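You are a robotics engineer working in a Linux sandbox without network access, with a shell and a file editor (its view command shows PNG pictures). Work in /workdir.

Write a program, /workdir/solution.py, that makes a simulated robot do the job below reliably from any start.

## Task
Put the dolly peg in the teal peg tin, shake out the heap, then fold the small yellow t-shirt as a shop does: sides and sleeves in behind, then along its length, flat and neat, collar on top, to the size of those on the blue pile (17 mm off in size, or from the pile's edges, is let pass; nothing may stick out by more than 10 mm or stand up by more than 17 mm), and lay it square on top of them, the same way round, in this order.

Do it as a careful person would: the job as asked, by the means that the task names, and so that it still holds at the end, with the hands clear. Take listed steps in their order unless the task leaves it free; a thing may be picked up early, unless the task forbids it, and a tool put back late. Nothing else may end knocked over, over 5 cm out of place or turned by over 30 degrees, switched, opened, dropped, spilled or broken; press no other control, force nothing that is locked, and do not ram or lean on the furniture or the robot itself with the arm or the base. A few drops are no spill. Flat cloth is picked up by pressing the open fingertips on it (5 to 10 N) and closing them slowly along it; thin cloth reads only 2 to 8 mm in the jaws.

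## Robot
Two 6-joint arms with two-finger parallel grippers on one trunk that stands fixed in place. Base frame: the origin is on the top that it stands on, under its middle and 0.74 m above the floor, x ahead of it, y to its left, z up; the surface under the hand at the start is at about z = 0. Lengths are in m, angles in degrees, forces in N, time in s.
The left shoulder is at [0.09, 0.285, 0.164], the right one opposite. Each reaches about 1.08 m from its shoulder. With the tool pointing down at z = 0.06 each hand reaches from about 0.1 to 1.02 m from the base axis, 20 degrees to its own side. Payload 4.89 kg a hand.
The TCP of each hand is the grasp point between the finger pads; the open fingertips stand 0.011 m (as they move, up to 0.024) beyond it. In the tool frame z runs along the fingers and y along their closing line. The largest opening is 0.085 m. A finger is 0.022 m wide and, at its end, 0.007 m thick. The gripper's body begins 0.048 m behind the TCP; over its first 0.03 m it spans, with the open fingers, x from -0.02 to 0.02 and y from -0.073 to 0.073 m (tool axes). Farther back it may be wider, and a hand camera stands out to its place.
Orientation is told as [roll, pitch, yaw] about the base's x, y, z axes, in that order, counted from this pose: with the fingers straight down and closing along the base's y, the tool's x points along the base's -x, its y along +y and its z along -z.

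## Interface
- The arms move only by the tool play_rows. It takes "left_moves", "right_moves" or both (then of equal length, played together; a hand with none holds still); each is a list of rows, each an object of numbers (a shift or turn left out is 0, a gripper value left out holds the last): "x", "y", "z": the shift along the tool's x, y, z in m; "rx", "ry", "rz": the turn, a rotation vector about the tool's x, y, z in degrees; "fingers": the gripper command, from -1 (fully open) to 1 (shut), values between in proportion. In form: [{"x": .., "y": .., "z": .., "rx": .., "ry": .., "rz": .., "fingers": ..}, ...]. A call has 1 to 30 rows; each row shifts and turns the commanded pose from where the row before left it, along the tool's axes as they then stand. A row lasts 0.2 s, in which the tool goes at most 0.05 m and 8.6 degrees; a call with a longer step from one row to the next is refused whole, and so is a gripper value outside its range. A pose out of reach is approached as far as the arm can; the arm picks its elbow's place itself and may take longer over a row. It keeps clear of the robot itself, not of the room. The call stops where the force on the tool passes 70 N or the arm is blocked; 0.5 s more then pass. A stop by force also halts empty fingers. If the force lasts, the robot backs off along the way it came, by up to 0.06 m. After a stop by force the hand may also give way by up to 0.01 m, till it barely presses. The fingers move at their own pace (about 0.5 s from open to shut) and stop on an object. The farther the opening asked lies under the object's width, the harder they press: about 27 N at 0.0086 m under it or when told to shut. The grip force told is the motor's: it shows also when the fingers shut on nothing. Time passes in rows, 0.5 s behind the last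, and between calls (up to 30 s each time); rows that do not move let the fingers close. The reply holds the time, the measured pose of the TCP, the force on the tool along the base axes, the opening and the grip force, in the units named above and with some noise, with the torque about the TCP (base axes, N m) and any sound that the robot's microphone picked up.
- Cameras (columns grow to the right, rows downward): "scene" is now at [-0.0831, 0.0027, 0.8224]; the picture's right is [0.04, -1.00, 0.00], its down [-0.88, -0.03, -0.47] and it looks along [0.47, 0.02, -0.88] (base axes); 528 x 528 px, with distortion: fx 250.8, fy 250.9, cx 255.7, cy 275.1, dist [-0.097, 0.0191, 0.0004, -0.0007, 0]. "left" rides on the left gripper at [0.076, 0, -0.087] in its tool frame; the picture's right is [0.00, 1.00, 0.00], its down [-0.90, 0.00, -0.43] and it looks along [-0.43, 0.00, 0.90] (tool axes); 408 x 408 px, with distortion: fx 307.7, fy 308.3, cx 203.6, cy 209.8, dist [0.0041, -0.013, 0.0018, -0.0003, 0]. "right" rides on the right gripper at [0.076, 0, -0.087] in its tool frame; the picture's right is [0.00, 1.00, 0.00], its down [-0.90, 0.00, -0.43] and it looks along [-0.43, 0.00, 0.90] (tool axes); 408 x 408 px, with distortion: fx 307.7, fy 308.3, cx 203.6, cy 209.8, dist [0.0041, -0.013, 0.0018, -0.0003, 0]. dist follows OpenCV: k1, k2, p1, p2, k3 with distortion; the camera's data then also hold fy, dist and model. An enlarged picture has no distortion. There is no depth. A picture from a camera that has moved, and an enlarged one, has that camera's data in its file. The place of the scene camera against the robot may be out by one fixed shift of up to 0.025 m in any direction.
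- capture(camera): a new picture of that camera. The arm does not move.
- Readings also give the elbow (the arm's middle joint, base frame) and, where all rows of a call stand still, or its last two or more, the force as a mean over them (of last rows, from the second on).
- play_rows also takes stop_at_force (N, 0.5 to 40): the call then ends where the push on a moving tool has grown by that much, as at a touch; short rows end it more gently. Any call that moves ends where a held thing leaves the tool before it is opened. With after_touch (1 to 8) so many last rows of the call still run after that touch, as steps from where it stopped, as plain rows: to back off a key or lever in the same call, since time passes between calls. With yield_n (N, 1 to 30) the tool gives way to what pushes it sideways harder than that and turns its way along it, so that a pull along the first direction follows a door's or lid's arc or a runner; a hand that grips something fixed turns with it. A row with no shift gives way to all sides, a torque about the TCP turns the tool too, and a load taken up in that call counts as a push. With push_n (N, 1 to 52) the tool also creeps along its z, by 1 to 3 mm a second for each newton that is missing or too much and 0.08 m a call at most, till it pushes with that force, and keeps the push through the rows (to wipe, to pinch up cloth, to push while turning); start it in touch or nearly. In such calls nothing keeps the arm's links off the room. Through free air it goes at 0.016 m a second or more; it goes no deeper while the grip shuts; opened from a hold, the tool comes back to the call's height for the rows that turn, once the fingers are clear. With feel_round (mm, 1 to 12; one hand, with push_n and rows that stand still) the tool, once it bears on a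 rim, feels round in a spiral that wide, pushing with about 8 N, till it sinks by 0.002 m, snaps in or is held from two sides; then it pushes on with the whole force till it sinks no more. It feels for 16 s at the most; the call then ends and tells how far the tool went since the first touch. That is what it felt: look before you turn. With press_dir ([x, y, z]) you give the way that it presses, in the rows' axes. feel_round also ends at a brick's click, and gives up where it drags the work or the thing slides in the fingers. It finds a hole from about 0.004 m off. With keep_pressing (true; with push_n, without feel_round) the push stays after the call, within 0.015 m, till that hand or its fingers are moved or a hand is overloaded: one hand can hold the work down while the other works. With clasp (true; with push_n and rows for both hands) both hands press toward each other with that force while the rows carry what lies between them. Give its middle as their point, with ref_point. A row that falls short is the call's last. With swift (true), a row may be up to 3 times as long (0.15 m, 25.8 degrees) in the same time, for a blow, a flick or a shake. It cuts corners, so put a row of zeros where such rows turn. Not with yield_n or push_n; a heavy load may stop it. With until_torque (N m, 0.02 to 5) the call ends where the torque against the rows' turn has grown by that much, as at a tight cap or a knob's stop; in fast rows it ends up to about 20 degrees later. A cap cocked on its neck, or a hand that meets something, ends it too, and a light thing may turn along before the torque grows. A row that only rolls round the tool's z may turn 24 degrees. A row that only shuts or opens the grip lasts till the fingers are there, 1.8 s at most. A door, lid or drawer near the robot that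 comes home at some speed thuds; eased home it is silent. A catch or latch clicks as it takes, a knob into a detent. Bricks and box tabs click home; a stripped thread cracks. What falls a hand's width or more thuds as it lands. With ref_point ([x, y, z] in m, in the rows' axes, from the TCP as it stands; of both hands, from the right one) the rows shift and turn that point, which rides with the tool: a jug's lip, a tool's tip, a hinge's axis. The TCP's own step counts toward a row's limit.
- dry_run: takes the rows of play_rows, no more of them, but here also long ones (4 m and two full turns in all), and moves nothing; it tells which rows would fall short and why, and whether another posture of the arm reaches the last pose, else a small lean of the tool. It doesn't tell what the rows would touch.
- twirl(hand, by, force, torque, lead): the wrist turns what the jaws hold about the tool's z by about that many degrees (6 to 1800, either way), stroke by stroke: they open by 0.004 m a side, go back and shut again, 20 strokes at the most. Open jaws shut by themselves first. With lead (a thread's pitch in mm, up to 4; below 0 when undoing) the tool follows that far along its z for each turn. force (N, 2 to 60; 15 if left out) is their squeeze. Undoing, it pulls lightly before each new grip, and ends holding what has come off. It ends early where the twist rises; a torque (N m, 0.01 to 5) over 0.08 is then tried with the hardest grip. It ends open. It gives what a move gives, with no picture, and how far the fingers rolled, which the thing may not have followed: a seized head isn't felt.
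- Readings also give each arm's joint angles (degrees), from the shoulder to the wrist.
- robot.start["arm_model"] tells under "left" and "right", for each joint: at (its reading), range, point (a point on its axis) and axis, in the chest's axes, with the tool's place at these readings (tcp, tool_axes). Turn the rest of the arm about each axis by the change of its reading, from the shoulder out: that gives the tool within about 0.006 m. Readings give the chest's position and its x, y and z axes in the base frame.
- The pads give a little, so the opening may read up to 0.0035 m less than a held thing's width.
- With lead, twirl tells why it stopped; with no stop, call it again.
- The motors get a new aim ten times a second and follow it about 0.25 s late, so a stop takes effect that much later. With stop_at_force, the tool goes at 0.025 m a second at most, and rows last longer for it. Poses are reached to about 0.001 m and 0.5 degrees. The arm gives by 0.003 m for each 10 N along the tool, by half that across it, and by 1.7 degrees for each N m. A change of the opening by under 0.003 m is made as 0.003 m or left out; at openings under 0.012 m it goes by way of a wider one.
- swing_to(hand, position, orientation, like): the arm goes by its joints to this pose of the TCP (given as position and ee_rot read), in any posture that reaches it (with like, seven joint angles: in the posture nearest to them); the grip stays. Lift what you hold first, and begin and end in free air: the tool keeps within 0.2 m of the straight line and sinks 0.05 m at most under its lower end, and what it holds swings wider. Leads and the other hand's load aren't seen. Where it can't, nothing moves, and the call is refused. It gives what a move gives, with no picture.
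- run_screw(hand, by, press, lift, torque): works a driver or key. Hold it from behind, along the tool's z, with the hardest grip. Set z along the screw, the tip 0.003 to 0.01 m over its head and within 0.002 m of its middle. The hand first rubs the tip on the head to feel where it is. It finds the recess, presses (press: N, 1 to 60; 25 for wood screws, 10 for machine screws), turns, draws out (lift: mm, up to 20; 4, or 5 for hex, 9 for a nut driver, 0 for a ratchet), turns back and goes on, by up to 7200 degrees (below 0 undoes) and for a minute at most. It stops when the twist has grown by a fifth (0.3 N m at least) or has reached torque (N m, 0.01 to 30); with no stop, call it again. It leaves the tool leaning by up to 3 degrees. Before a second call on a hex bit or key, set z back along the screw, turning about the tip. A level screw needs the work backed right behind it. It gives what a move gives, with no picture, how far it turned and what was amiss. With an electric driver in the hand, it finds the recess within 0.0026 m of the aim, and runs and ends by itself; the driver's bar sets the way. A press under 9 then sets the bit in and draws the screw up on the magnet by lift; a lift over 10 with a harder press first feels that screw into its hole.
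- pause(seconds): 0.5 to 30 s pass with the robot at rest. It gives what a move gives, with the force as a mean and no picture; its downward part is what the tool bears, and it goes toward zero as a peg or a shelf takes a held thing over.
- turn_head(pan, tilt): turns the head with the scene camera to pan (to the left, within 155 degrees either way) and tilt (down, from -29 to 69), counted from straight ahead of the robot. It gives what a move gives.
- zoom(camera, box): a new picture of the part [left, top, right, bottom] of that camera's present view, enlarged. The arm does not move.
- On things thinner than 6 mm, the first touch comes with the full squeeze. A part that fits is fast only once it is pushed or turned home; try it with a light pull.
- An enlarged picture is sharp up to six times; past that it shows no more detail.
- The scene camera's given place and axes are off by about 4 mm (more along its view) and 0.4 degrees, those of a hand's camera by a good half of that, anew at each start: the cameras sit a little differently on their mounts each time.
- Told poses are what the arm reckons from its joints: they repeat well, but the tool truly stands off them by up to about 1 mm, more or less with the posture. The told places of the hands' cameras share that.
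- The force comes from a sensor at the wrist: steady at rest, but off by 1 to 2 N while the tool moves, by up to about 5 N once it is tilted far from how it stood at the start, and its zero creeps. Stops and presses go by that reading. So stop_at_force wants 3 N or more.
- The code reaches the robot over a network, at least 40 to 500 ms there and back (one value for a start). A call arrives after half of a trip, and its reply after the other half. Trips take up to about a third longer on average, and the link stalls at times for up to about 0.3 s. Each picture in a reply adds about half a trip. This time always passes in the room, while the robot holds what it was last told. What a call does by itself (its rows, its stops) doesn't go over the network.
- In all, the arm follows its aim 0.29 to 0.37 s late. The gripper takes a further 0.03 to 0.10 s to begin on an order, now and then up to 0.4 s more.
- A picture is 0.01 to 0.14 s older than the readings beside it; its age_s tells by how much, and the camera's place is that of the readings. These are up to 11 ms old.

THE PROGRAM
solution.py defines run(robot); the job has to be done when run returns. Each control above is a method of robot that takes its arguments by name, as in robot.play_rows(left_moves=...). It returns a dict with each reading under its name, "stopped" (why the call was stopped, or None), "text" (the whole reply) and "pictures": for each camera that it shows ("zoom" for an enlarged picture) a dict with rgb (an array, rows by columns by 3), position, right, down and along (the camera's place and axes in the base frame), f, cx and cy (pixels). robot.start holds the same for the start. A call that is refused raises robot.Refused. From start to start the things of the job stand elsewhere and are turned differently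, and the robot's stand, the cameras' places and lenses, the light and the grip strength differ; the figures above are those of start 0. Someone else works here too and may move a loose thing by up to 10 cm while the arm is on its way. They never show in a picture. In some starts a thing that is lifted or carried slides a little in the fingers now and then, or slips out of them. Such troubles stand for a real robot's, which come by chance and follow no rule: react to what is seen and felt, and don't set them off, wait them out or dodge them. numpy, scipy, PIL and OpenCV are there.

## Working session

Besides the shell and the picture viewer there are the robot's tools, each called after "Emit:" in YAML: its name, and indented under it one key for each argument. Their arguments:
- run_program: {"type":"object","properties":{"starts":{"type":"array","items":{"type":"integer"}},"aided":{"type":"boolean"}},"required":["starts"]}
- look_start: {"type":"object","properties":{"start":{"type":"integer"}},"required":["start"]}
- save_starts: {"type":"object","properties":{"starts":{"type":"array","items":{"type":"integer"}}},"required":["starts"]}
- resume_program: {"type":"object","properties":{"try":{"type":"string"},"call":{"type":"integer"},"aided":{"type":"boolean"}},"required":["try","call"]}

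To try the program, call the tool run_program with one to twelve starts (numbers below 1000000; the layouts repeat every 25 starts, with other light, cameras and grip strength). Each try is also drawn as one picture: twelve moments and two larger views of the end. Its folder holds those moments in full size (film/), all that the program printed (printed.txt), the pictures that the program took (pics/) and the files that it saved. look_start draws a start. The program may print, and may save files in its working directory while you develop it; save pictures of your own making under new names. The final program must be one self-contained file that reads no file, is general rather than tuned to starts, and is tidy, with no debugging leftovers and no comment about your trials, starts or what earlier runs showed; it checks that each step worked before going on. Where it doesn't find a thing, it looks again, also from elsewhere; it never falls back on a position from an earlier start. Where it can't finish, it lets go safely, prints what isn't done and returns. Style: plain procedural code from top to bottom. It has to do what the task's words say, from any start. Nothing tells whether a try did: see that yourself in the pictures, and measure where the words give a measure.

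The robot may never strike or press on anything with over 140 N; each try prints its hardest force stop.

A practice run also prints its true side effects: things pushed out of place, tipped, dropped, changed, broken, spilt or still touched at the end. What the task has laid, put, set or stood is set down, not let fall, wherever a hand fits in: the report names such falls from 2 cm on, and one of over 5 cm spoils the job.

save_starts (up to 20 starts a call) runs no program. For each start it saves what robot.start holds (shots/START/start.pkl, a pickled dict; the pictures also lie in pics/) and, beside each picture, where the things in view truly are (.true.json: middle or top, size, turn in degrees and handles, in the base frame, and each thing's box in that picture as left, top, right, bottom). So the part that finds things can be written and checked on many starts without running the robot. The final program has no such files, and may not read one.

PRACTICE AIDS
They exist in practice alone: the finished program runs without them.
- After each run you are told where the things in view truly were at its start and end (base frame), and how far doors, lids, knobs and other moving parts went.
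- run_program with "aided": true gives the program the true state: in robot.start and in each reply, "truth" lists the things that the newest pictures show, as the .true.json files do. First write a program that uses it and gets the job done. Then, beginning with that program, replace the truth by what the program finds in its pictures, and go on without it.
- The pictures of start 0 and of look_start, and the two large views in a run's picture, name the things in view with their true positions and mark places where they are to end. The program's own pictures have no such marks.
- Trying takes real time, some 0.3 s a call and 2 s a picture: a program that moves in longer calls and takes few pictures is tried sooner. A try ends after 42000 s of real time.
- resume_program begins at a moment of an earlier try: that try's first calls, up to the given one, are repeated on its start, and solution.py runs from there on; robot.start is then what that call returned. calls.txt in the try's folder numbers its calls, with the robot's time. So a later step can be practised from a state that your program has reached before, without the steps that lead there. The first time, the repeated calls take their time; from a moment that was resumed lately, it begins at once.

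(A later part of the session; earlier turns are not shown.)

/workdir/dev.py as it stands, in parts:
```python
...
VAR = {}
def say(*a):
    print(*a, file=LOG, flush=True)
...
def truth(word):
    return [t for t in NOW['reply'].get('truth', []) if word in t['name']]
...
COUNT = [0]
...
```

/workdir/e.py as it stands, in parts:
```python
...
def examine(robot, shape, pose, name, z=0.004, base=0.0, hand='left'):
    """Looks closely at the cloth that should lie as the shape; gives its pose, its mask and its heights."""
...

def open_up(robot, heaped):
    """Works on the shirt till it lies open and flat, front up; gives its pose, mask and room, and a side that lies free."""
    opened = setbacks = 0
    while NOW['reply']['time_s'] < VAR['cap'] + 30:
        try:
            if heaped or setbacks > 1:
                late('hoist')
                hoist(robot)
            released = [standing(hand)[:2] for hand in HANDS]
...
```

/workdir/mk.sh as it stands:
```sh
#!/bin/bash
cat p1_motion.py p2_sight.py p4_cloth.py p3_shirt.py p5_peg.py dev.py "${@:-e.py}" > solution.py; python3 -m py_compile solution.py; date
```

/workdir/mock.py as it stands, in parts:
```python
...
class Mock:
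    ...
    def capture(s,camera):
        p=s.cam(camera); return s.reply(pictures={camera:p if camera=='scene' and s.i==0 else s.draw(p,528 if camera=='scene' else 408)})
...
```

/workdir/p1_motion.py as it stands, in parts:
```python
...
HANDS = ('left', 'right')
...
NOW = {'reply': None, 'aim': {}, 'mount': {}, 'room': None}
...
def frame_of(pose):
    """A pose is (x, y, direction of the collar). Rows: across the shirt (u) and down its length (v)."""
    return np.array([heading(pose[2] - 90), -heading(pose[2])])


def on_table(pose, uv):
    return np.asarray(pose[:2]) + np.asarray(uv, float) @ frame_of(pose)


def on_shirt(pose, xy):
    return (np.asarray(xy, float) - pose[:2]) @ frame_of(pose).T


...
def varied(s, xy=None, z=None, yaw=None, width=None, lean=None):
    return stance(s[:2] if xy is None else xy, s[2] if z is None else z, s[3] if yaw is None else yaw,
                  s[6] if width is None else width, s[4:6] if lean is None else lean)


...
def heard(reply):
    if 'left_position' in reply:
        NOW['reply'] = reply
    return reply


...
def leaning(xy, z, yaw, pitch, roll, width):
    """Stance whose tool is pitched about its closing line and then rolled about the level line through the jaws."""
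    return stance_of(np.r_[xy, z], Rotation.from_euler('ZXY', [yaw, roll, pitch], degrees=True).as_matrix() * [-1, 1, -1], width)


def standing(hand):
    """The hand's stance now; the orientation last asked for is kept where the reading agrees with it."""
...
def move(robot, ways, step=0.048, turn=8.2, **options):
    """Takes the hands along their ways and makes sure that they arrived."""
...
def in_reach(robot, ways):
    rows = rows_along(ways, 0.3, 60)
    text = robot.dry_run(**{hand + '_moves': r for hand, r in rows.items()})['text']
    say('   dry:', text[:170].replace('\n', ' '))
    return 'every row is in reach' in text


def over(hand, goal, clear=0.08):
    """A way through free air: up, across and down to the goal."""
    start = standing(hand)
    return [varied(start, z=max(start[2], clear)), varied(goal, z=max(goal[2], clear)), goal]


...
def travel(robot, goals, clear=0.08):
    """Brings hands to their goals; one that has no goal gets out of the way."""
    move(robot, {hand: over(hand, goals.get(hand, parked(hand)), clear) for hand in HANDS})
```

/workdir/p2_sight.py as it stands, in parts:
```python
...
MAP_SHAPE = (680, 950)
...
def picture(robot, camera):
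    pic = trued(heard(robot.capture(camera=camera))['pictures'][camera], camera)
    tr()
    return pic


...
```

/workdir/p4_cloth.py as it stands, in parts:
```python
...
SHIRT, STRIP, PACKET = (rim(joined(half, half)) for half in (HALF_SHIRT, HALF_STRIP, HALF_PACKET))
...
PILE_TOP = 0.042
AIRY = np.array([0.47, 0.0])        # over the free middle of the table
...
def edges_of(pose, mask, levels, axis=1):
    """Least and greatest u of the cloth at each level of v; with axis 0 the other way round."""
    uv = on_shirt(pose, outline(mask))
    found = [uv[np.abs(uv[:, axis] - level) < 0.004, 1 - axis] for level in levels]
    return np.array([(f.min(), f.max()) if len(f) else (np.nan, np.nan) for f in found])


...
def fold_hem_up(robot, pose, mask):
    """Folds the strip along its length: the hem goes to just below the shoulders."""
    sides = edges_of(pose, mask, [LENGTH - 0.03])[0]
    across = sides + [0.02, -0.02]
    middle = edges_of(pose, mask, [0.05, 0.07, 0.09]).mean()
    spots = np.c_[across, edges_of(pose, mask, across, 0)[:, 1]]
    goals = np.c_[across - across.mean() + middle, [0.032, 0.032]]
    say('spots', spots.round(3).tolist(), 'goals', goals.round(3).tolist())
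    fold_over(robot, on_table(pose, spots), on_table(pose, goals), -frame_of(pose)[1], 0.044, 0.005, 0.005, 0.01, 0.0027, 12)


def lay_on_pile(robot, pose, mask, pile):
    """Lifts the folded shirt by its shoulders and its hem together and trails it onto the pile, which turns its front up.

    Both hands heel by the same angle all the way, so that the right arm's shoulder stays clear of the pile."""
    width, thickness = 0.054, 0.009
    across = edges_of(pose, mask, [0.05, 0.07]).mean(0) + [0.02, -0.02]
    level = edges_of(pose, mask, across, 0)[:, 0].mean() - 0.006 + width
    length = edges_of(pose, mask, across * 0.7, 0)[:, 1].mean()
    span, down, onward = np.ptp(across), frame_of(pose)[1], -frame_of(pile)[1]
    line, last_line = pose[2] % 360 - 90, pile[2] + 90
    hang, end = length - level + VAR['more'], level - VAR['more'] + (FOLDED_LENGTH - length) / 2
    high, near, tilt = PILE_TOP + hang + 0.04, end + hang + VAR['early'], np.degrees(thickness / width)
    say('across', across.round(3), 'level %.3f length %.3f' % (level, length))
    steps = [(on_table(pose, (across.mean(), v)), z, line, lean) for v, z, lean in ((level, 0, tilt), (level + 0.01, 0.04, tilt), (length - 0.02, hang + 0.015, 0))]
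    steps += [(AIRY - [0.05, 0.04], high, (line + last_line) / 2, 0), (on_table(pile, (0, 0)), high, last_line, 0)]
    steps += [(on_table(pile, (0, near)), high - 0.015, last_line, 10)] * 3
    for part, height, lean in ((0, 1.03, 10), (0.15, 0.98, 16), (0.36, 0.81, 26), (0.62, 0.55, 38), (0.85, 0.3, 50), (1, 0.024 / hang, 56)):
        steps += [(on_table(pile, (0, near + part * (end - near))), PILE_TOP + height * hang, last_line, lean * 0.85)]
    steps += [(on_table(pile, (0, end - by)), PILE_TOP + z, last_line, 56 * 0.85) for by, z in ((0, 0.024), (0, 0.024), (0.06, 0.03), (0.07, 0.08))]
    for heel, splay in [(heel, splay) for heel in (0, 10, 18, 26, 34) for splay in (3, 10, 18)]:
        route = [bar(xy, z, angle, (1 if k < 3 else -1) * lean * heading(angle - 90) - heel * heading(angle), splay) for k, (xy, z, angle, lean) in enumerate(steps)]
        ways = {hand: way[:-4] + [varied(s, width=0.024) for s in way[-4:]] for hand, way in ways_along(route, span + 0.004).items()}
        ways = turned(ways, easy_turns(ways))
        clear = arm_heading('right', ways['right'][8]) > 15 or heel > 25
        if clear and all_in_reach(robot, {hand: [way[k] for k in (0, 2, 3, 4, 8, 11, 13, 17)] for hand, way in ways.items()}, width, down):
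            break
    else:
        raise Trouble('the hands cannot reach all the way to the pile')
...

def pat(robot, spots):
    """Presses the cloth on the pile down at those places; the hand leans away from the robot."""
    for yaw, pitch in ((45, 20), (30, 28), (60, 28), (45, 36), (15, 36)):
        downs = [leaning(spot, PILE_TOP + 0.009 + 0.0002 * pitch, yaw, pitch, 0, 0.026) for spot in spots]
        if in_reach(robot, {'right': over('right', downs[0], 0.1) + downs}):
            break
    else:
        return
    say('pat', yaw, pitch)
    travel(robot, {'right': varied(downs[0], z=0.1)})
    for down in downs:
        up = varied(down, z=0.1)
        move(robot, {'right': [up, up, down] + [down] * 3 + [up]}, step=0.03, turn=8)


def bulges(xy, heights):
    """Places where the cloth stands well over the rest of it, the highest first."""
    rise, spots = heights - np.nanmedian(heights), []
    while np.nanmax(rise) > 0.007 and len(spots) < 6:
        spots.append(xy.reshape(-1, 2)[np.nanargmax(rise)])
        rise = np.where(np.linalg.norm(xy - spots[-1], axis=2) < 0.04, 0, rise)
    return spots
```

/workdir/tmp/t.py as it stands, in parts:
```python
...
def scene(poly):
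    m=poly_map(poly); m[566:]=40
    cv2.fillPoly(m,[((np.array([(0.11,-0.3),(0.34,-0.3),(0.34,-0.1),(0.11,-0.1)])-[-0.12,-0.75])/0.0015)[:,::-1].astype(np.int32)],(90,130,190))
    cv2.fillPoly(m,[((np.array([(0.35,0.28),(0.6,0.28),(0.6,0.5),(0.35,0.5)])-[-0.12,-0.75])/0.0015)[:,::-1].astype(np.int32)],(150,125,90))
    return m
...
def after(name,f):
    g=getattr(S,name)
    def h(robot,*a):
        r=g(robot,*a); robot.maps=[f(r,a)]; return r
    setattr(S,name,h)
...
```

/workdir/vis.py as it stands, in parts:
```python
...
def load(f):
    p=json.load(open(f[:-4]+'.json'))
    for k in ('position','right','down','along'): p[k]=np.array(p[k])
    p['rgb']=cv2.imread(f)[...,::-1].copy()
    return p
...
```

```bash
cd /workdir && python3 - <<'E'
s=open('e.py').read()
open('e0.py','w').write(s[:s.index('def open_up')])
E
cat > r.py <<'E'
def peek(robot, name, cams=HANDS):
    for cam in cams:
        pic = picture(robot, cam)
        COUNT[0] += 1
        cv2.imwrite('s%02d_%s%s.png' % (COUNT[0], name, cam[0]), pic['rgb'][..., ::-1])
    T = truth('yellow')
    if T:
        t = T[0]; P = VAR['frame']
        f = lambda p: np.round(1000 * np.r_[on_shirt(P, p[:2]), p[2] - VAR['z0']]).astype(int).tolist()
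        say('PEEK', name, 'tips', f(standing('left')[:3]), f(standing('right')[:3]), 'neck', f(t['neck']), 'hem', [f(p) for p in t['own_corners'][:2]], 'sleeve', [f(p) for p in t['own_corners'][2:]], 'ctr', f(t['centre']), 'cor', [f(p) for p in t['corners']], 'top %d' % (1000 * (t['top_z'] - VAR['z0'])))


_pinch = pinch
def pinch(robot, *a, **k):
    _pinch(robot, *a, **k)
    if 'frame' in VAR:
        peek(robot, 'pinch')


_put_down = put_down
def put_down(robot, ways, step):
    if 'frame' not in VAR:
        return _put_down(robot, ways, step)
    VAR.update(frame=PILE, z0=PILE_TOP)
    n = len(ways['left'])
    for name, a, b in (('hang', 0, 3), ('touch', 3, 5), ('mid', 5, 7), ('low', 7, n - 4), ('open', n - 4, n - 2), ('stroke', n - 2, n - 1), ('up', n - 1, n)):
        move(robot, {hand: way[a:b] for hand, way in ways.items()}, step=step if a < n - 4 else 0.025)
        peek(robot, name)


PILE = np.array([0.3344, -0.1891, 9.7433])
def run(robot):
    heard(robot.start)
    say(time.time())
    NOW['room'] = np.ones(MAP_SHAPE + (2,))
    VAR.update(more=0.012, early=0.015)
    try:
        heard(robot.capture(camera='left'))
        pose, mask, _ = examine(robot, STRIP, np.array([0.321, 0.191, 126.744]), 'strip', 0.008)
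        fold_hem_up(robot, pose, mask)
        pose, mask, _ = examine(robot, PACKET, pose, 'packet', 0.014)
        VAR.update(frame=pose, z0=0)
        peek(robot, 'table', ['left'])
        lay_on_pile(robot, pose, mask, PILE)
        spots = examine(robot, PACKET, PILE, 'end', 0.014, PILE_TOP, 'right')[2]
        peek(robot, 'end', ['right'])
    except Exception:
        say(traceback.format_exc()); print('CRASH')
    say(time.time())
E
./mk.sh e0.py r.py; python3 - <<'E'
import pickle,glob
D=pickle.load(open(sorted(glob.glob('/workdir/runs/029_start11/d*_strip.pkl'))[0],'rb'))
print(D['pic'].keys())
E
cat tmp/t.py
```

```text
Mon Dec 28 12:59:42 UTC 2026
dict_keys(['position', 'right', 'down', 'along', 'f', 'cx', 'cy', 'age_s', 'rgb', 'white'])
import sys,os; sys.path.insert(0,'/workdir'); os.chdir('/workdir')
from mock import *
import solution as S
os.chdir('tmp')
def scene(poly):
    m=poly_map(poly); m[566:]=40
    cv2.fillPoly(m,[((np.array([(0.11,-0.3),(0.34,-0.3),(0.34,-0.1),(0.11,-0.1)])-[-0.12,-0.75])/0.0015)[:,::-1].astype(np.int32)],(90,130,190))
    cv2.fillPoly(m,[((np.array([(0.35,0.28),(0.6,0.28),(0.6,0.5),(0.35,0.5)])-[-0.12,-0.75])/0.0015)[:,::-1].astype(np.int32)],(150,125,90))
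    return m
T=S.SHIRT[0]; P=np.array([0.41,0.2,110])
def clip(P,lo,hi,vmax=1): return S.on_table(P,np.c_[np.clip(T[:,0],lo,hi),np.minimum(T[:,1],vmax)])
def after(name,f):
    g=getattr(S,name)
    def h(robot,*a):
        r=g(robot,*a); robot.maps=[f(r,a)]; return r
    setattr(S,name,h)
if hasattr(S,'open_up'):
    after('hoist',lambda r,a:scene([(0.5,-0.27),(0.4,0.0),(0.6,0.02)]))
    after('spread',lambda r,a:scene(clip(np.array([0.4,0.15,95.]),-0.1,1)))
    after('lay_open',lambda r,a:scene(clip(P,-1,1)))
    after('fold_first_side',lambda r,a:scene(S.on_table(r,S.FOLDED_ONCE[-a[2]][0])))
    after('fold_second_side',lambda r,a:scene(S.on_table(a[0],S.STRIP[0])))
    after('fold_hem_up',lambda r,a:scene(S.on_table(a[0],S.PACKET[0])))
    S.front_shows=lambda *a: True
    S.put_peg_away=lambda r:None
    S.find_pile=lambda r:np.array([0.33,-0.22,2.])
    after('lay_on_pile',lambda r,a:scene(S.on_table(a[2],S.PACKET[0])))
os.chdir('..')
for k in map(int,sys.argv[1:]):
    S.NOW['aim']={}
    M=Mock(k,[scene([(0.5,-0.27),(0.4,0.0),(0.6,0.02)])]); os.chdir('tmp'); S.run(M); os.chdir('..'); print(k,M.t,M.bad)
```

```bash
cd /workdir && cat > tmp/t2.py <<'E'
exec(open('/workdir/tmp/t.py').read().split("if hasattr")[0])
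after('fold_hem_up',lambda r,a:scene(S.on_table(a[0],S.PACKET[0])))
after('lay_on_pile',lambda r,a:scene(S.on_table(a[2],S.PACKET[0])))
os.chdir('..')
M=Mock(11,[scene(S.on_table(np.array([0.321,0.191,126.7]),S.STRIP[0]))]); os.chdir('tmp'); S.run(M); os.chdir('..'); print(M.t,M.bad)
E
python3 tmp/t2.py 2>/dev/null | grep -v ARMS; grep -c PEEK log.txt; tail -4 log.txt | cut -c1-300
```

```text
CRASH
52.399999999999984 0
9
    raise Trouble('what was looked for is not in the picture')
solution.Trouble: what was looked for is not in the picture

1798462791.2286286
```

```bash
cd /workdir && tail -16 log.txt | cut -c1-200
```

```text
   TRUTH {'centre': [0.155, 0.191, 0.033], 'corners': [[0.069, 0.264, 0.027], [0.136, 0.102, 0.007], [0.248, 0.13, 0.01], [0.171, 0.301, 0.008]], 'top_z': 0.111, 'own_corners': [[0.223, 0.191, 0.001],
Traceback (most recent call last):
  File "/workdir/solution.py", line 1227, in run
    spots = examine(robot, PACKET, PILE, 'end', 0.014, PILE_TOP, 'right')[2]
            ~~~~~~~^^^^^^^^^^^^^^^^^^^^^^^^^^^^^^^^^^^^^^^^^^^^^^^^^^^^^^
  File "/workdir/solution.py", line 1165, in examine
    found, good, score = fitted(shape, mask)
                         ~~~~~~^^^^^^^^^^^^^
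  File "/workdir/solution.py", line 821, in fitted
    pose, good = find_pose(shape, rim(outline(mask)), worth)
                                      ~~~~~~~^^^^^^
  File "/workdir/solution.py", line 276, in outline
    raise Trouble('what was looked for is not in the picture')
solution.Trouble: what was looked for is not in the picture

1798462791.2286286
```

Emit:
resume_program:
  try: "029_start11"
  call: 104
  aided: true

```text
start 11: the program ran to its end; ended at 233 s after 8 calls; force stops 0; side effects: ws tee is still touched; picture: runs/030_start11/film.png
truly, at the start (base frame, m): dolly peg middle [0.028, -0.091, 0.008], turned -29.0 degrees; tin top [0.032, -0.237, 0.004], turned -86.0 degrees; small yellow t-shirt middle [0.155, 0.191, 0.033], its own corners (two of the hem, then the upper outer ends) [[0.223, 0.191, 0.001], [0.164, 0.189, 0.001], [0.121, 0.29, 0.001], [0.21, 0.113, 0.001]], the middle of its top edge [0.066, 0.197, 0.008], 19% lying open; ironing basket middle [0.522, 0.419, 0.023], turned -8.0 degrees; folded blue t-shirt middle [0.223, -0.207, 0.031], turned -80.0 degrees; folded blue t-shirt middle [0.234, -0.195, 0.01], turned -83.0 degrees
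truly, at the end (base frame, m): dolly peg middle [0.027, -0.239, 0.012], turned 94.0 degrees; tin top [0.032, -0.237, 0.004], turned -86.0 degrees; small yellow t-shirt middle [0.441, 0.029, 0.008], its own corners (two of the hem, then the upper outer ends) [[0.603, -0.121, 0.028], [0.548, -0.154, 0.024], [0.408, 0.155, 0.011], [0.347, 0.08, 0.012]], the middle of its top edge [0.328, 0.187, 0.002], 51% lying open; folded blue t-shirt middle [0.234, -0.195, 0.01], turned -83.0 degrees; folded blue t-shirt middle [0.223, -0.207, 0.031], turned -80.0 degrees
CRASH
```

```bash
cd /workdir; cat runs/030_start11/log.txt | cut -c1-300; cat runs/030_start11/calls.txt | tail -12
```

```text
1798464942.745702
  t=218.5 l [0.4173, 0.0088, 0.527] [0, 5, 0] w=0.0852 F=[-0.9, -0.1, -0.1] r [0.4196, -0.4801, 0.2728] [0, 0, 0] w=0.0852 F=[1.0, -0.5, 0.7] 
   TRUTH {'centre': [0.442, 0.029, 0.008], 'corners': [[0.257, 0.13, 0.003], [0.512, -0.206, 0.002], [0.648, -0.108, 0.012], [0.404, 0.231, 0.006]], 'top_z': 0.025, 'own_corners': [[0.605, -0.138, 0.016], [0.559, -0.158, 0.014], [0.408, 0.155, 0.011], [0.347, 0.081, 0.012]], 'lies_open': 0.54, 'neck
SEEN strip score 0.88 misfit 0.012 off [-0.001  0.004] 0.0
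KEEP 1 strip
PROFILE strip [0.323, 0.187, 126.769] lo [-94. -93. -92. -91. -90. -90. -89. -90. -90. -89.] hi [92. 92. 92. 90. 86. 92. 92. 92. 89. 87.] v -4.0 439.0
spots [[-0.069, 0.43], [0.067, 0.437]] goals [[-0.068, 0.032], [0.068, 0.032]]
   clear [np.float64(1.0), np.float64(1.0)]
   dry: every row is in reach
splay 6 heel 0
  t=224.0 l [0.6331, -0.1095, 0.0324] [-6, -6, -142] w=0.0447 F=[-0.5, 0.1, -0.1] r [0.5161, -0.1878, 0.0333] [7, -6, 36] w=0.0435 F=[0.9, -0.5, -0.8] 
  t=231.4 l [0.6196, -0.0964, 0.0262] [-18, -6, -142] w=0.0036 F=[-0.9, -2.1, 7.5] r [0.5044, -0.1731, 0.0258] [18, -6, 36] w=0.0060 F=[1.3, -0.2, 8.1] 
  t=233.1 l [0.6186, -0.0925, 0.0337] [-7, -6, -143] w=0.0036 F=[-1.1, -0.4, -0.3] r [0.5012, -0.1701, 0.0337] [7, -6, 36] w=0.0048 F=[1.2, 0.4, 0.0] 
GRIP 0 0.0027 [('left', np.float64(0.044), 0.0036), ('right', np.float64(0.044), 0.0048)]
Traceback (most recent call last):
  File "solution.py", line 1222, in run
    fold_hem_up(robot, pose, mask)
    ~~~~~~~~~~~^^^^^^^^^^^^^^^^^^^
  File "solution.py", line 726, in fold_hem_up
    fold_over(robot, on_table(pose, spots), on_table(pose, goals), -frame_of(pose)[1], 0.044, 0.005, 0.005, 0.01, 0.0027, 12)
    ~~~~~~~~~^^^^^^^^^^^^^^^^^^^^^^^^^^^^^^^^^^^^^^^^^^^^^^^^^^^^^^^^^^^^^^^^^^^^^^^^^^^^^^^^^^^^^^^^^^^^^^^^^^^^^^^^^^^^^^^^
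  File "solution.py", line 693, in fold_over
    snap(robot, 'pinched')
    ~~~~^^^^^^^^^^^^^^^^^^
  File "solution.py", line 1123, in snap
    z = close_up(robot, 'scene', robot.start['pictures']['scene'], p, 0.6 if name == 'hang' else 0.45)
                                 ~~~~~~~~~~~~~~~~~~~~~~~^^^^^^^^^
KeyError: 'scene'

1798465140.3853629
101 212.4 s play_rows
102 216.7 s play_rows
103 216.8 s capture
104 217.0 s zoom
105 217.2 s capture
106 218.5 s play_rows
107 218.7 s capture
108 218.8 s zoom
109 219.1 s dry_run
110 224.0 s play_rows
111 231.4 s play_rows
112 233.1 s play_rows
```

```bash
cd /workdir && cat >> r.py <<'E'
def snap(robot, name):
    pass
E
./mk.sh e0.py r.py
```

```text
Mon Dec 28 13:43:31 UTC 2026
```

Emit:
resume_program:
  try: "029_start11"
  call: 104
  aided: true

```text
start 11: the program ran to its end; ended at 284 s after 52 calls; force stops 0; side effects: none; picture: runs/031_start11/film.png
truly, at the start (base frame, m): dolly peg middle [0.028, -0.091, 0.008], turned -29.0 degrees; tin top [0.032, -0.237, 0.004], turned -86.0 degrees; small yellow t-shirt middle [0.155, 0.191, 0.033], its own corners (two of the hem, then the upper outer ends) [[0.223, 0.191, 0.001], [0.164, 0.189, 0.001], [0.121, 0.29, 0.001], [0.21, 0.113, 0.001]], the middle of its top edge [0.066, 0.197, 0.008], 19% lying open; ironing basket middle [0.522, 0.419, 0.023], turned -8.0 degrees; folded blue t-shirt middle [0.223, -0.207, 0.031], turned -80.0 degrees; folded blue t-shirt middle [0.234, -0.195, 0.01], turned -83.0 degrees
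truly, at the end (base frame, m): dolly peg middle [0.027, -0.239, 0.012], turned 94.0 degrees; tin top [0.032, -0.237, 0.004], turned -86.0 degrees; small yellow t-shirt middle [0.221, -0.207, 0.057], its own corners (two of the hem, then the upper outer ends) [[0.299, -0.166, 0.05], [0.307, -0.212, 0.051], [0.256, -0.153, 0.057], [0.237, -0.246, 0.052]], the middle of its top edge [0.332, -0.188, 0.048], 26% lying open; ironing basket middle [0.522, 0.419, 0.023], turned -8.0 degrees; folded blue t-shirt middle [0.223, -0.207, 0.031], turned -80.0 degrees; folded blue t-shirt middle [0.234, -0.195, 0.01], turned -83.0 degrees; teal peg tin middle [0.032, -0.237, 0.02], turned -86.0 degrees
```

```bash
cd /workdir; grep "PEEK\|PROFILE\|GRIP\|across\|RELIEF\|Error" runs/031_start11/log.txt | cut -c1-330; python3 vm.py 031 '^s' 0.98
```

```text
PROFILE strip [0.323, 0.187, 126.768] lo [-94. -93. -92. -91. -90. -90. -90. -90. -89. -89.] hi [92. 92. 92. 90. 86. 92. 92. 92. 89. 87.] v -4.0 439.0
GRIP 0 0.0027 [('left', np.float64(0.044), 0.0048), ('right', np.float64(0.044), 0.0048)]
PROFILE packet [0.321, 0.194, 124.989] lo [-90. -92. -91. -91. -92.  nan  nan  nan  nan  nan] hi [92. 91. 93. 91. 91. nan nan nan nan nan] v -4.0 234.0
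RELIEF packet [0.007 0.023 0.03  0.039 0.041] known 0.79
PEEK table tips [99, 68, 339] [-306, 609, 250] neck [4, 1, 2] hem [[32, 45, 17], [-17, 46, 12]] sleeve [[49, 74, 7], [-45, 96, 9]] ctr [0, 127, 12] cor [[-86, 5, 2], [-91, 230, 12], [87, 223, 12], [90, 12, 4]] top 41
across [-0.072  0.072] level 0.059 length 0.232
GRIP 0 0.0045 [('left', np.float64(0.054), 0.0069), ('right', np.float64(0.054), 0.0072)]
PEEK pinch tips [73, 58, 12] [-74, 59, 11] neck [1, 41, 8] hem [[30, 55, 19], [-18, 60, 22]] sleeve [[49, 81, 6], [-44, 102, 9]] ctr [0, 132, 12] cor [[-92, 54, 26], [-91, 234, 11], [87, 226, 11], [89, 53, 24]] top 41
PEEK hang tips [-74, 246, 213] [74, 245, 213] neck [-1, 262, 212] hem [[-30, 237, 219], [16, 231, 212]] sleeve [[-49, 249, 181], [44, 226, 152]] ctr [-1, 230, 132] cor [[-89, 250, 206], [89, 252, 196], [93, 205, 68], [-86, 181, 72]] top 234
PEEK touch tips [-74, 215, 185] [74, 216, 183] neck [-1, 233, 184] hem [[-29, 205, 189], [16, 202, 181]] sleeve [[-49, 222, 153], [44, 209, 120]] ctr [-2, 209, 102] cor [[-88, 222, 156], [86, 227, 109], [91, 195, 35], [-86, 164, 39]] top 206
PEEK mid tips [-75, 121, 104] [74, 123, 102] neck [-1, 137, 108] hem [[-30, 109, 106], [17, 109, 98]] sleeve [[-50, 129, 74], [36, 128, 32]] ctr [-2, 150, 42] cor [[-92, 210, 21], [84, 228, 17], [94, 116, 45], [-90, 112, 113]] top 124
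PEEK low tips [-74, 45, 27] [75, 45, 26] neck [-1, 58, 37] hem [[-29, 34, 25], [19, 32, 16]] sleeve [[-49, 70, 15], [40, 106, 9]] ctr [-1, 116, 16] cor [[-88, 194, 19], [88, 210, 13], [93, 36, 36], [-89, 35, 33]] top 48
PEEK open tips [-74, 44, 26] [75, 45, 26] neck [0, 60, 39] hem [[-29, 31, 13], [19, 32, 12]] sleeve [[-48, 71, 16], [39, 107, 9]] ctr [-1, 117, 16] cor [[-88, 196, 18], [87, 211, 10], [85, 30, 26], [-89, 36, 31]] top 57
PEEK stroke tips [-74, -15, 33] [73, -15, 30] neck [-1, 2, 6] hem [[-29, 31, 8], [18, 31, 9]] sleeve [[-49, 71, 15], [40, 106, 10]] ctr [-2, 115, 15] cor [[-88, 196, 18], [87, 211, 10], [88, 13, 25], [-85, 15, 16]] top 43
PEEK up tips [-75, -24, 82] [74, -26, 82] neck [-1, 2, 6] hem [[-29, 31, 8], [18, 31, 9]] sleeve [[-49, 71, 15], [40, 106, 10]] ctr [-2, 115, 15] cor [[-88, 196, 18], [87, 211, 10], [88, 13, 24], [-85, 15, 16]] top 43
PROFILE end [0.334, -0.189, 9.743] lo [-90. -91. -93. -93. -93.  nan  nan  nan  nan  nan] hi [91. 93. 93. 93. 91. nan nan nan nan nan] v -6.0 218.0
RELIEF end [0.019 0.03  0.048 0.049 0.05 ] known 0.75
PEEK end tips [-645, -198, 208] [110, 92, 273] neck [-1, 2, 6] hem [[-29, 31, 8], [18, 31, 9]] sleeve [[-49, 71, 15], [40, 106, 10]] ctr [-2, 115, 15] cor [[-88, 196, 18], [87, 211, 10], [88, 13, 24], [-85, 15, 16]] top 43
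(1568, 1960, 3)
```

View /workdir/tmp/a.png

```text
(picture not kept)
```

```bash
cd /workdir
python3 - <<'E'
s=open('p4_cloth.py').read()
a=s.index("    width, thickness = 0.054, 0.009"); b=s.index("    for heel, splay in [(heel, splay) for heel in (0, 10, 18, 26, 34)")
new='''    width, thickness = VAR['width'], 0.009
    across = edges_of(pose, mask, [0.05, 0.07]).mean(0) + [0.02, -0.02]
    level = edges_of(pose, mask, across, 0)[:, 0].mean() - 0.006 + width
    length = edges_of(pose, mask, across * 0.7, 0)[:, 1].mean()
    span, down, onward = np.ptp(across), frame_of(pose)[1], -frame_of(pile)[1]
    line, last_line = pose[2] % 360 - 90, pile[2] + 90
    hang, end, path = length - level, level - VAR['more'], VAR['path']
    high, tilt = PILE_TOP + hang + 0.05, np.degrees(thickness / width)
    say('across', across.round(3), 'level %.3f length %.3f' % (level, length))
    steps = [(on_table(pose, (across.mean(), v)), z, line, lean) for v, z, lean in ((level, 0, tilt), (level + 0.01, 0.04, tilt), (length - 0.02, hang + 0.025, 0))]
    steps += [(AIRY - [0.05, 0.04], high, (line + last_line) / 2, 0), (on_table(pile, (0, 0)), high, last_line, 10)]
    steps += [(on_table(pile, (0, end + back)), PILE_TOP + z, last_line, lean) for back, z, lean in path[:1] * 2 + path]
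    steps += [(on_table(pile, (0, end - by)), PILE_TOP + z, last_line, path[-1][2]) for by, z in ((0, 0.024), (0, 0.024), (width + 0.006, 0.03), (width + 0.016, 0.08))]
'''
s=s[:a]+new+s[b:]
s=s.replace("goals = np.c_[across - across.mean() + middle, [0.032, 0.032]]","goals = np.c_[across - across.mean() + middle, [VAR['hem']] * 2]")
open('p4_cloth.py','w').write(s)
s=open('r.py').read()
s=s.replace("VAR.update(more=0.012, early=0.015)","VAR.update(hem=0.05, width=0.07, more=0.035, path=[(0.205, 0.2, 32), (0.195, 0.172, 35), (0.128, 0.152, 40), (0.08, 0.126, 44), (0.045, 0.095, 48), (0.016, 0.06, 48), (0, 0.024, 48)])")
s=s.replace("(('hang', 0, 3), ('touch', 3, 5), ('mid', 5, 7), ('low', 7, n - 4), ('open', n - 4, n - 2), ('stroke', n - 2, n - 1), ('up', n - 1, n))","(('touch', 0, 4), ('early', 4, 6), ('mid', 6, 7), ('low', 7, n - 4), ('up', n - 4, n))")
open('r.py','w').write(s)
E
./mk.sh e0.py r.py; python3 tmp/t2.py 2>/dev/null | grep -v ARMS; grep "splay\|Error" log.txt; grep -c PEEK log.txt
```

```text
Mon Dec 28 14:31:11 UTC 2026
CRASH
51.599999999999994 0
splay 6 heel 0
splay 3 heel 18
7
```

Emit:
resume_program:
  try: "029_start11"
  call: 104
  aided: true

```text
start 11: the program ran to its end; ended at 280 s after 46 calls; force stops 0; side effects: none; picture: runs/032_start11/film.png
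truly, at the start (base frame, m): dolly peg middle [0.028, -0.091, 0.008], turned -29.0 degrees; tin top [0.032, -0.237, 0.004], turned -86.0 degrees; small yellow t-shirt middle [0.155, 0.191, 0.033], its own corners (two of the hem, then the upper outer ends) [[0.223, 0.191, 0.001], [0.164, 0.189, 0.001], [0.121, 0.29, 0.001], [0.21, 0.113, 0.001]], the middle of its top edge [0.066, 0.197, 0.008], 19% lying open; ironing basket middle [0.522, 0.419, 0.023], turned -8.0 degrees; folded blue t-shirt middle [0.223, -0.207, 0.031], turned -80.0 degrees; folded blue t-shirt middle [0.234, -0.195, 0.01], turned -83.0 degrees
truly, at the end (base frame, m): dolly peg middle [0.027, -0.239, 0.012], turned 94.0 degrees; tin top [0.032, -0.237, 0.004], turned -86.0 degrees; small yellow t-shirt middle [0.238, -0.206, 0.054], its own corners (two of the hem, then the upper outer ends) [[0.315, -0.143, 0.047], [0.314, -0.212, 0.053], [0.284, -0.148, 0.059], [0.276, -0.24, 0.052]], the middle of its top edge [0.349, -0.185, 0.025], 28% lying open; ironing basket middle [0.522, 0.419, 0.023], turned -8.0 degrees; folded blue t-shirt middle [0.223, -0.207, 0.031], turned -80.0 degrees; folded blue t-shirt middle [0.234, -0.195, 0.01], turned -83.0 degrees; teal peg tin middle [0.032, -0.237, 0.02], turned -86.0 degrees
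```

```bash
cd /workdir; grep "PEEK\|PROFILE\|GRIP\|across\|RELIEF\|Error\|splay\|fall short" runs/032_start11/log.txt | cut -c1-260; python3 vm.py 032 '^s|_end.png|_endH' 0.75
```

```text
PROFILE strip [0.323, 0.187, 126.768] lo [-94. -93. -92. -91. -90. -90. -90. -90. -89. -89.] hi [92. 92. 92. 90. 86. 92. 92. 92. 89. 87.] v -4.0 439.0
splay 6 heel 0
GRIP 0 0.0027 [('left', np.float64(0.044), 0.0048), ('right', np.float64(0.044), 0.0039)]
PROFILE packet [0.319, 0.192, 126.902] lo [-91. -91. -91. -91. -92. -75.  nan  nan  nan  nan] hi [ 91.  91.  92.  90.  91. -15.  nan  nan  nan  nan] v -8.0 237.0
RELIEF packet [0.007 0.023 0.037 0.043 0.044] known 0.80
PEEK table tips [99, 72, 339] [-322, 598, 249] neck [3, -4, 2] hem [[37, 59, 21], [-14, 61, 15]] sleeve [[49, 70, 10], [-44, 94, 9]] ctr [0, 129, 12] cor [[-86, 2, 3], [-92, 229, 14], [85, 227, 19], [89, 6, 5]] top 44
across [-0.072  0.072] level 0.070 length 0.236
splay 3 heel 18
GRIP 0 0.0045 [('left', np.float64(0.07), 0.0072), ('right', np.float64(0.07), 0.0072)]
PEEK pinch tips [73, 69, 13] [-75, 70, 13] neck [-3, 49, 10] hem [[51, 71, 34], [-17, 70, 20]] sleeve [[46, 76, 8], [-46, 101, 9]] ctr [0, 137, 13] cor [[-93, 60, 25], [-89, 237, 16], [87, 228, 20], [93, 66, 8]] top 47
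PEEK touch tips [-74, 230, 177] [73, 230, 175] neck [2, 245, 183] hem [[-54, 213, 186], [18, 209, 169]] sleeve [[-46, 238, 164], [40, 233, 131]] ctr [-1, 232, 103] cor [[-92, 241, 151], [86, 264, 14], [93, 219, 191], [-85, 200, 23]] top 204
PEEK early tips [-74, 115, 129] [74, 114, 128] neck [2, 129, 138] hem [[-54, 97, 135], [19, 94, 117]] sleeve [[-46, 124, 118], [40, 124, 85]] ctr [-1, 144, 65] cor [[-93, 204, 5], [87, 220, 17], [88, 95, 146], [-91, 96, 145]] top 153
PEEK mid tips [-73, 80, 99] [74, 80, 98] neck [3, 93, 109] hem [[-53, 61, 103], [20, 60, 82]] sleeve [[-45, 90, 89], [40, 95, 55]] ctr [0, 123, 45] cor [[-92, 202, 9], [90, 210, 10], [88, 60, 114], [-90, 60, 113]] top 121
PEEK low tips [-74, 35, 28] [74, 35, 27] neck [2, 47, 39] hem [[-54, 18, 32], [19, 26, 16]] sleeve [[-48, 46, 23], [40, 67, 8]] ctr [0, 101, 15] cor [[-90, 193, 20], [92, 195, 23], [88, 14, 44], [-91, 15, 42]] top 49
PEEK up tips [-74, -51, 84] [73, -51, 83] neck [-2, -15, -17] hem [[-49, 11, 5], [19, 24, 11]] sleeve [[-49, 43, 17], [40, 66, 10]] ctr [0, 98, 12] cor [[-90, 193, 20], [93, 197, 18], [91, -14, 4], [-93, -6, 14]] top 37
PROFILE end [0.334, -0.189, 9.743] lo [-95. -91. -90. -88. -90.  nan  nan  nan  nan  nan] hi [98. 97. 96. 95. 97. nan nan nan nan nan] v -18.0 204.0
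RELIEF end [0.019 0.027 0.041 0.043 0.044] known 0.75
PEEK end tips [-645, -198, 208] [109, 92, 274] neck [-2, -15, -17] hem [[-49, 11, 5], [19, 24, 11]] sleeve [[-49, 43, 17], [40, 66, 10]] ctr [0, 98, 12] cor [[-90, 193, 20], [93, 197, 18], [91, -14, 4], [-93, -6, 14]] top 37
(900, 1800, 3)
```

View /workdir/tmp/a.png

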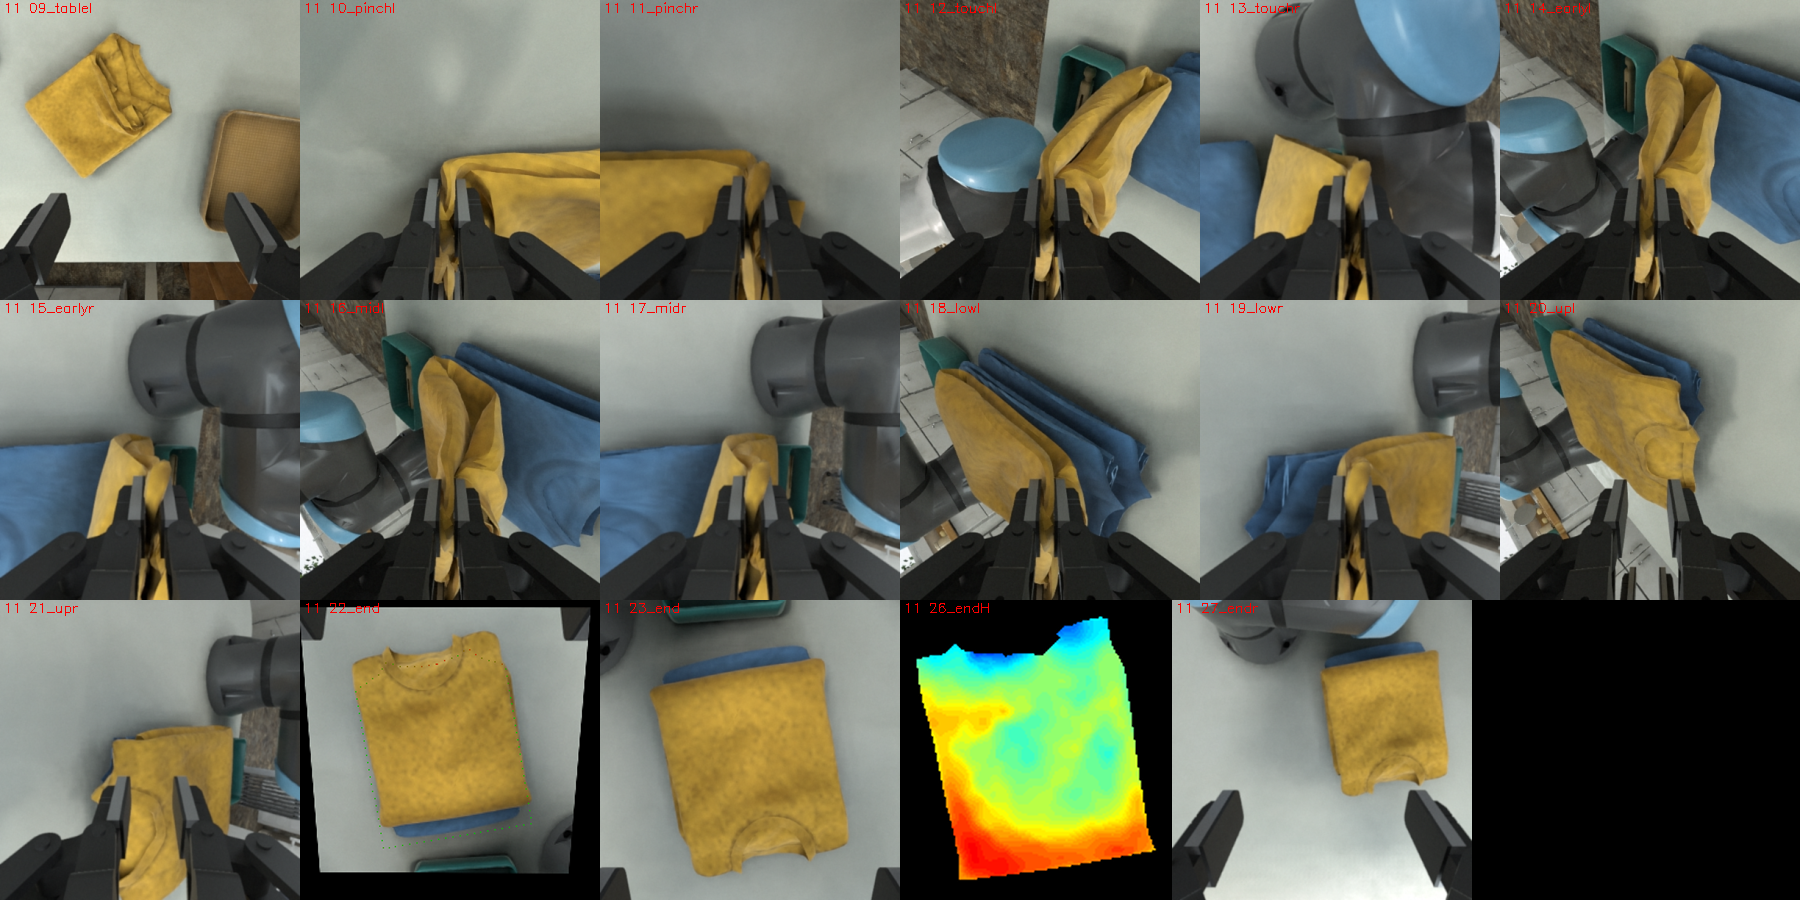

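```bash
cd /workdir
python3 - <<'E'
s=open('p4_cloth.py').read()
a=s.index("def pat(robot"); b=s.index("def bulges")
s=s[:a]+'''def pat(robot, spots, shift=None):
    """Presses the cloth on the pile down at those places or, more lightly, draws it along by a shift."""
    for yaw, pitch in ((45, 20), (30, 28), (60, 28), (45, 36), (15, 36)):
        ways = []
        for spot in spots:
            down = leaning(spot, PILE_TOP + (0.009 if shift is None else 0.014) + 0.0002 * pitch, yaw, pitch, 0, 0.026)
            end = down if shift is None else varied(down, spot + shift)
            ways.append([varied(down, z=0.1)] * 2 + [down, down, end, end, varied(end, z=0.1)])
        if in_reach(robot, {'right': over('right', ways[0][0]) + [way[k] for way in ways for k in (0, 4)]}):
            say('pat', yaw, pitch)
            travel(robot, {'right': ways[0][0]})
            for way in ways:
                move(robot, {'right': way}, step=0.03)
            return


'''+s[b:]
open('p4_cloth.py','w').write(s)
s=open('r.py').read()
s=s.replace("hem=0.05, width=0.07, more=0.035","hem=0.045, width=0.066, more=0.01")
s=s.replace("(('touch', 0, 4), ('early', 4, 6), ('mid', 6, 7), ('low', 7, n - 4), ('up', n - 4, n))","(('early', 0, 6), ('low', 6, n - 4), ('up', n - 4, n))")
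s=s.replace("        peek(robot, 'end', ['right'])\n","""        peek(robot, 'end', ['right'])
        pat(robot, [on_table(PILE, (0.0, 0.175))], 0.012 * frame_of(PILE)[1])
        peek(robot, 'back', ['right'])
        pat(robot, [on_table(PILE, (0.06, 0.115))], 0.012 * frame_of(PILE)[0])
        peek(robot, 'side', ['right'])
        examine(robot, PACKET, PILE, 'endb', 0.014, PILE_TOP, 'right')
""")
open('r.py','w').write(s)
E
./mk.sh e0.py r.py
```

```text
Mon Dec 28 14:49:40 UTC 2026
```

Emit:
resume_program:
  try: "029_start11"
  call: 104
  aided: true

```text
start 11: the program ran to its end; ended at 297 s after 54 calls; force stops 0; side effects: none; picture: runs/033_start11/film.png
truly, at the start (base frame, m): dolly peg middle [0.028, -0.091, 0.008], turned -29.0 degrees; tin top [0.032, -0.237, 0.004], turned -86.0 degrees; small yellow t-shirt middle [0.155, 0.191, 0.033], its own corners (two of the hem, then the upper outer ends) [[0.223, 0.191, 0.001], [0.164, 0.189, 0.001], [0.121, 0.29, 0.001], [0.21, 0.113, 0.001]], the middle of its top edge [0.066, 0.197, 0.008], 19% lying open; ironing basket middle [0.522, 0.419, 0.023], turned -8.0 degrees; folded blue t-shirt middle [0.223, -0.207, 0.031], turned -80.0 degrees; folded blue t-shirt middle [0.234, -0.195, 0.01], turned -83.0 degrees
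truly, at the end (base frame, m): dolly peg middle [0.027, -0.239, 0.012], turned 94.0 degrees; tin top [0.032, -0.237, 0.004], turned -86.0 degrees; small yellow t-shirt middle [0.21, -0.211, 0.053], its own corners (two of the hem, then the upper outer ends) [[0.284, -0.154, 0.047], [0.291, -0.22, 0.048], [0.259, -0.153, 0.059], [0.247, -0.246, 0.052]], the middle of its top edge [0.329, -0.188, 0.044], 29% lying open; ironing basket middle [0.522, 0.419, 0.023], turned -8.0 degrees; folded blue t-shirt middle [0.223, -0.207, 0.031], turned -80.0 degrees; folded blue t-shirt middle [0.234, -0.195, 0.01], turned -83.0 degrees; teal peg tin middle [0.032, -0.237, 0.02], turned -86.0 degrees
```

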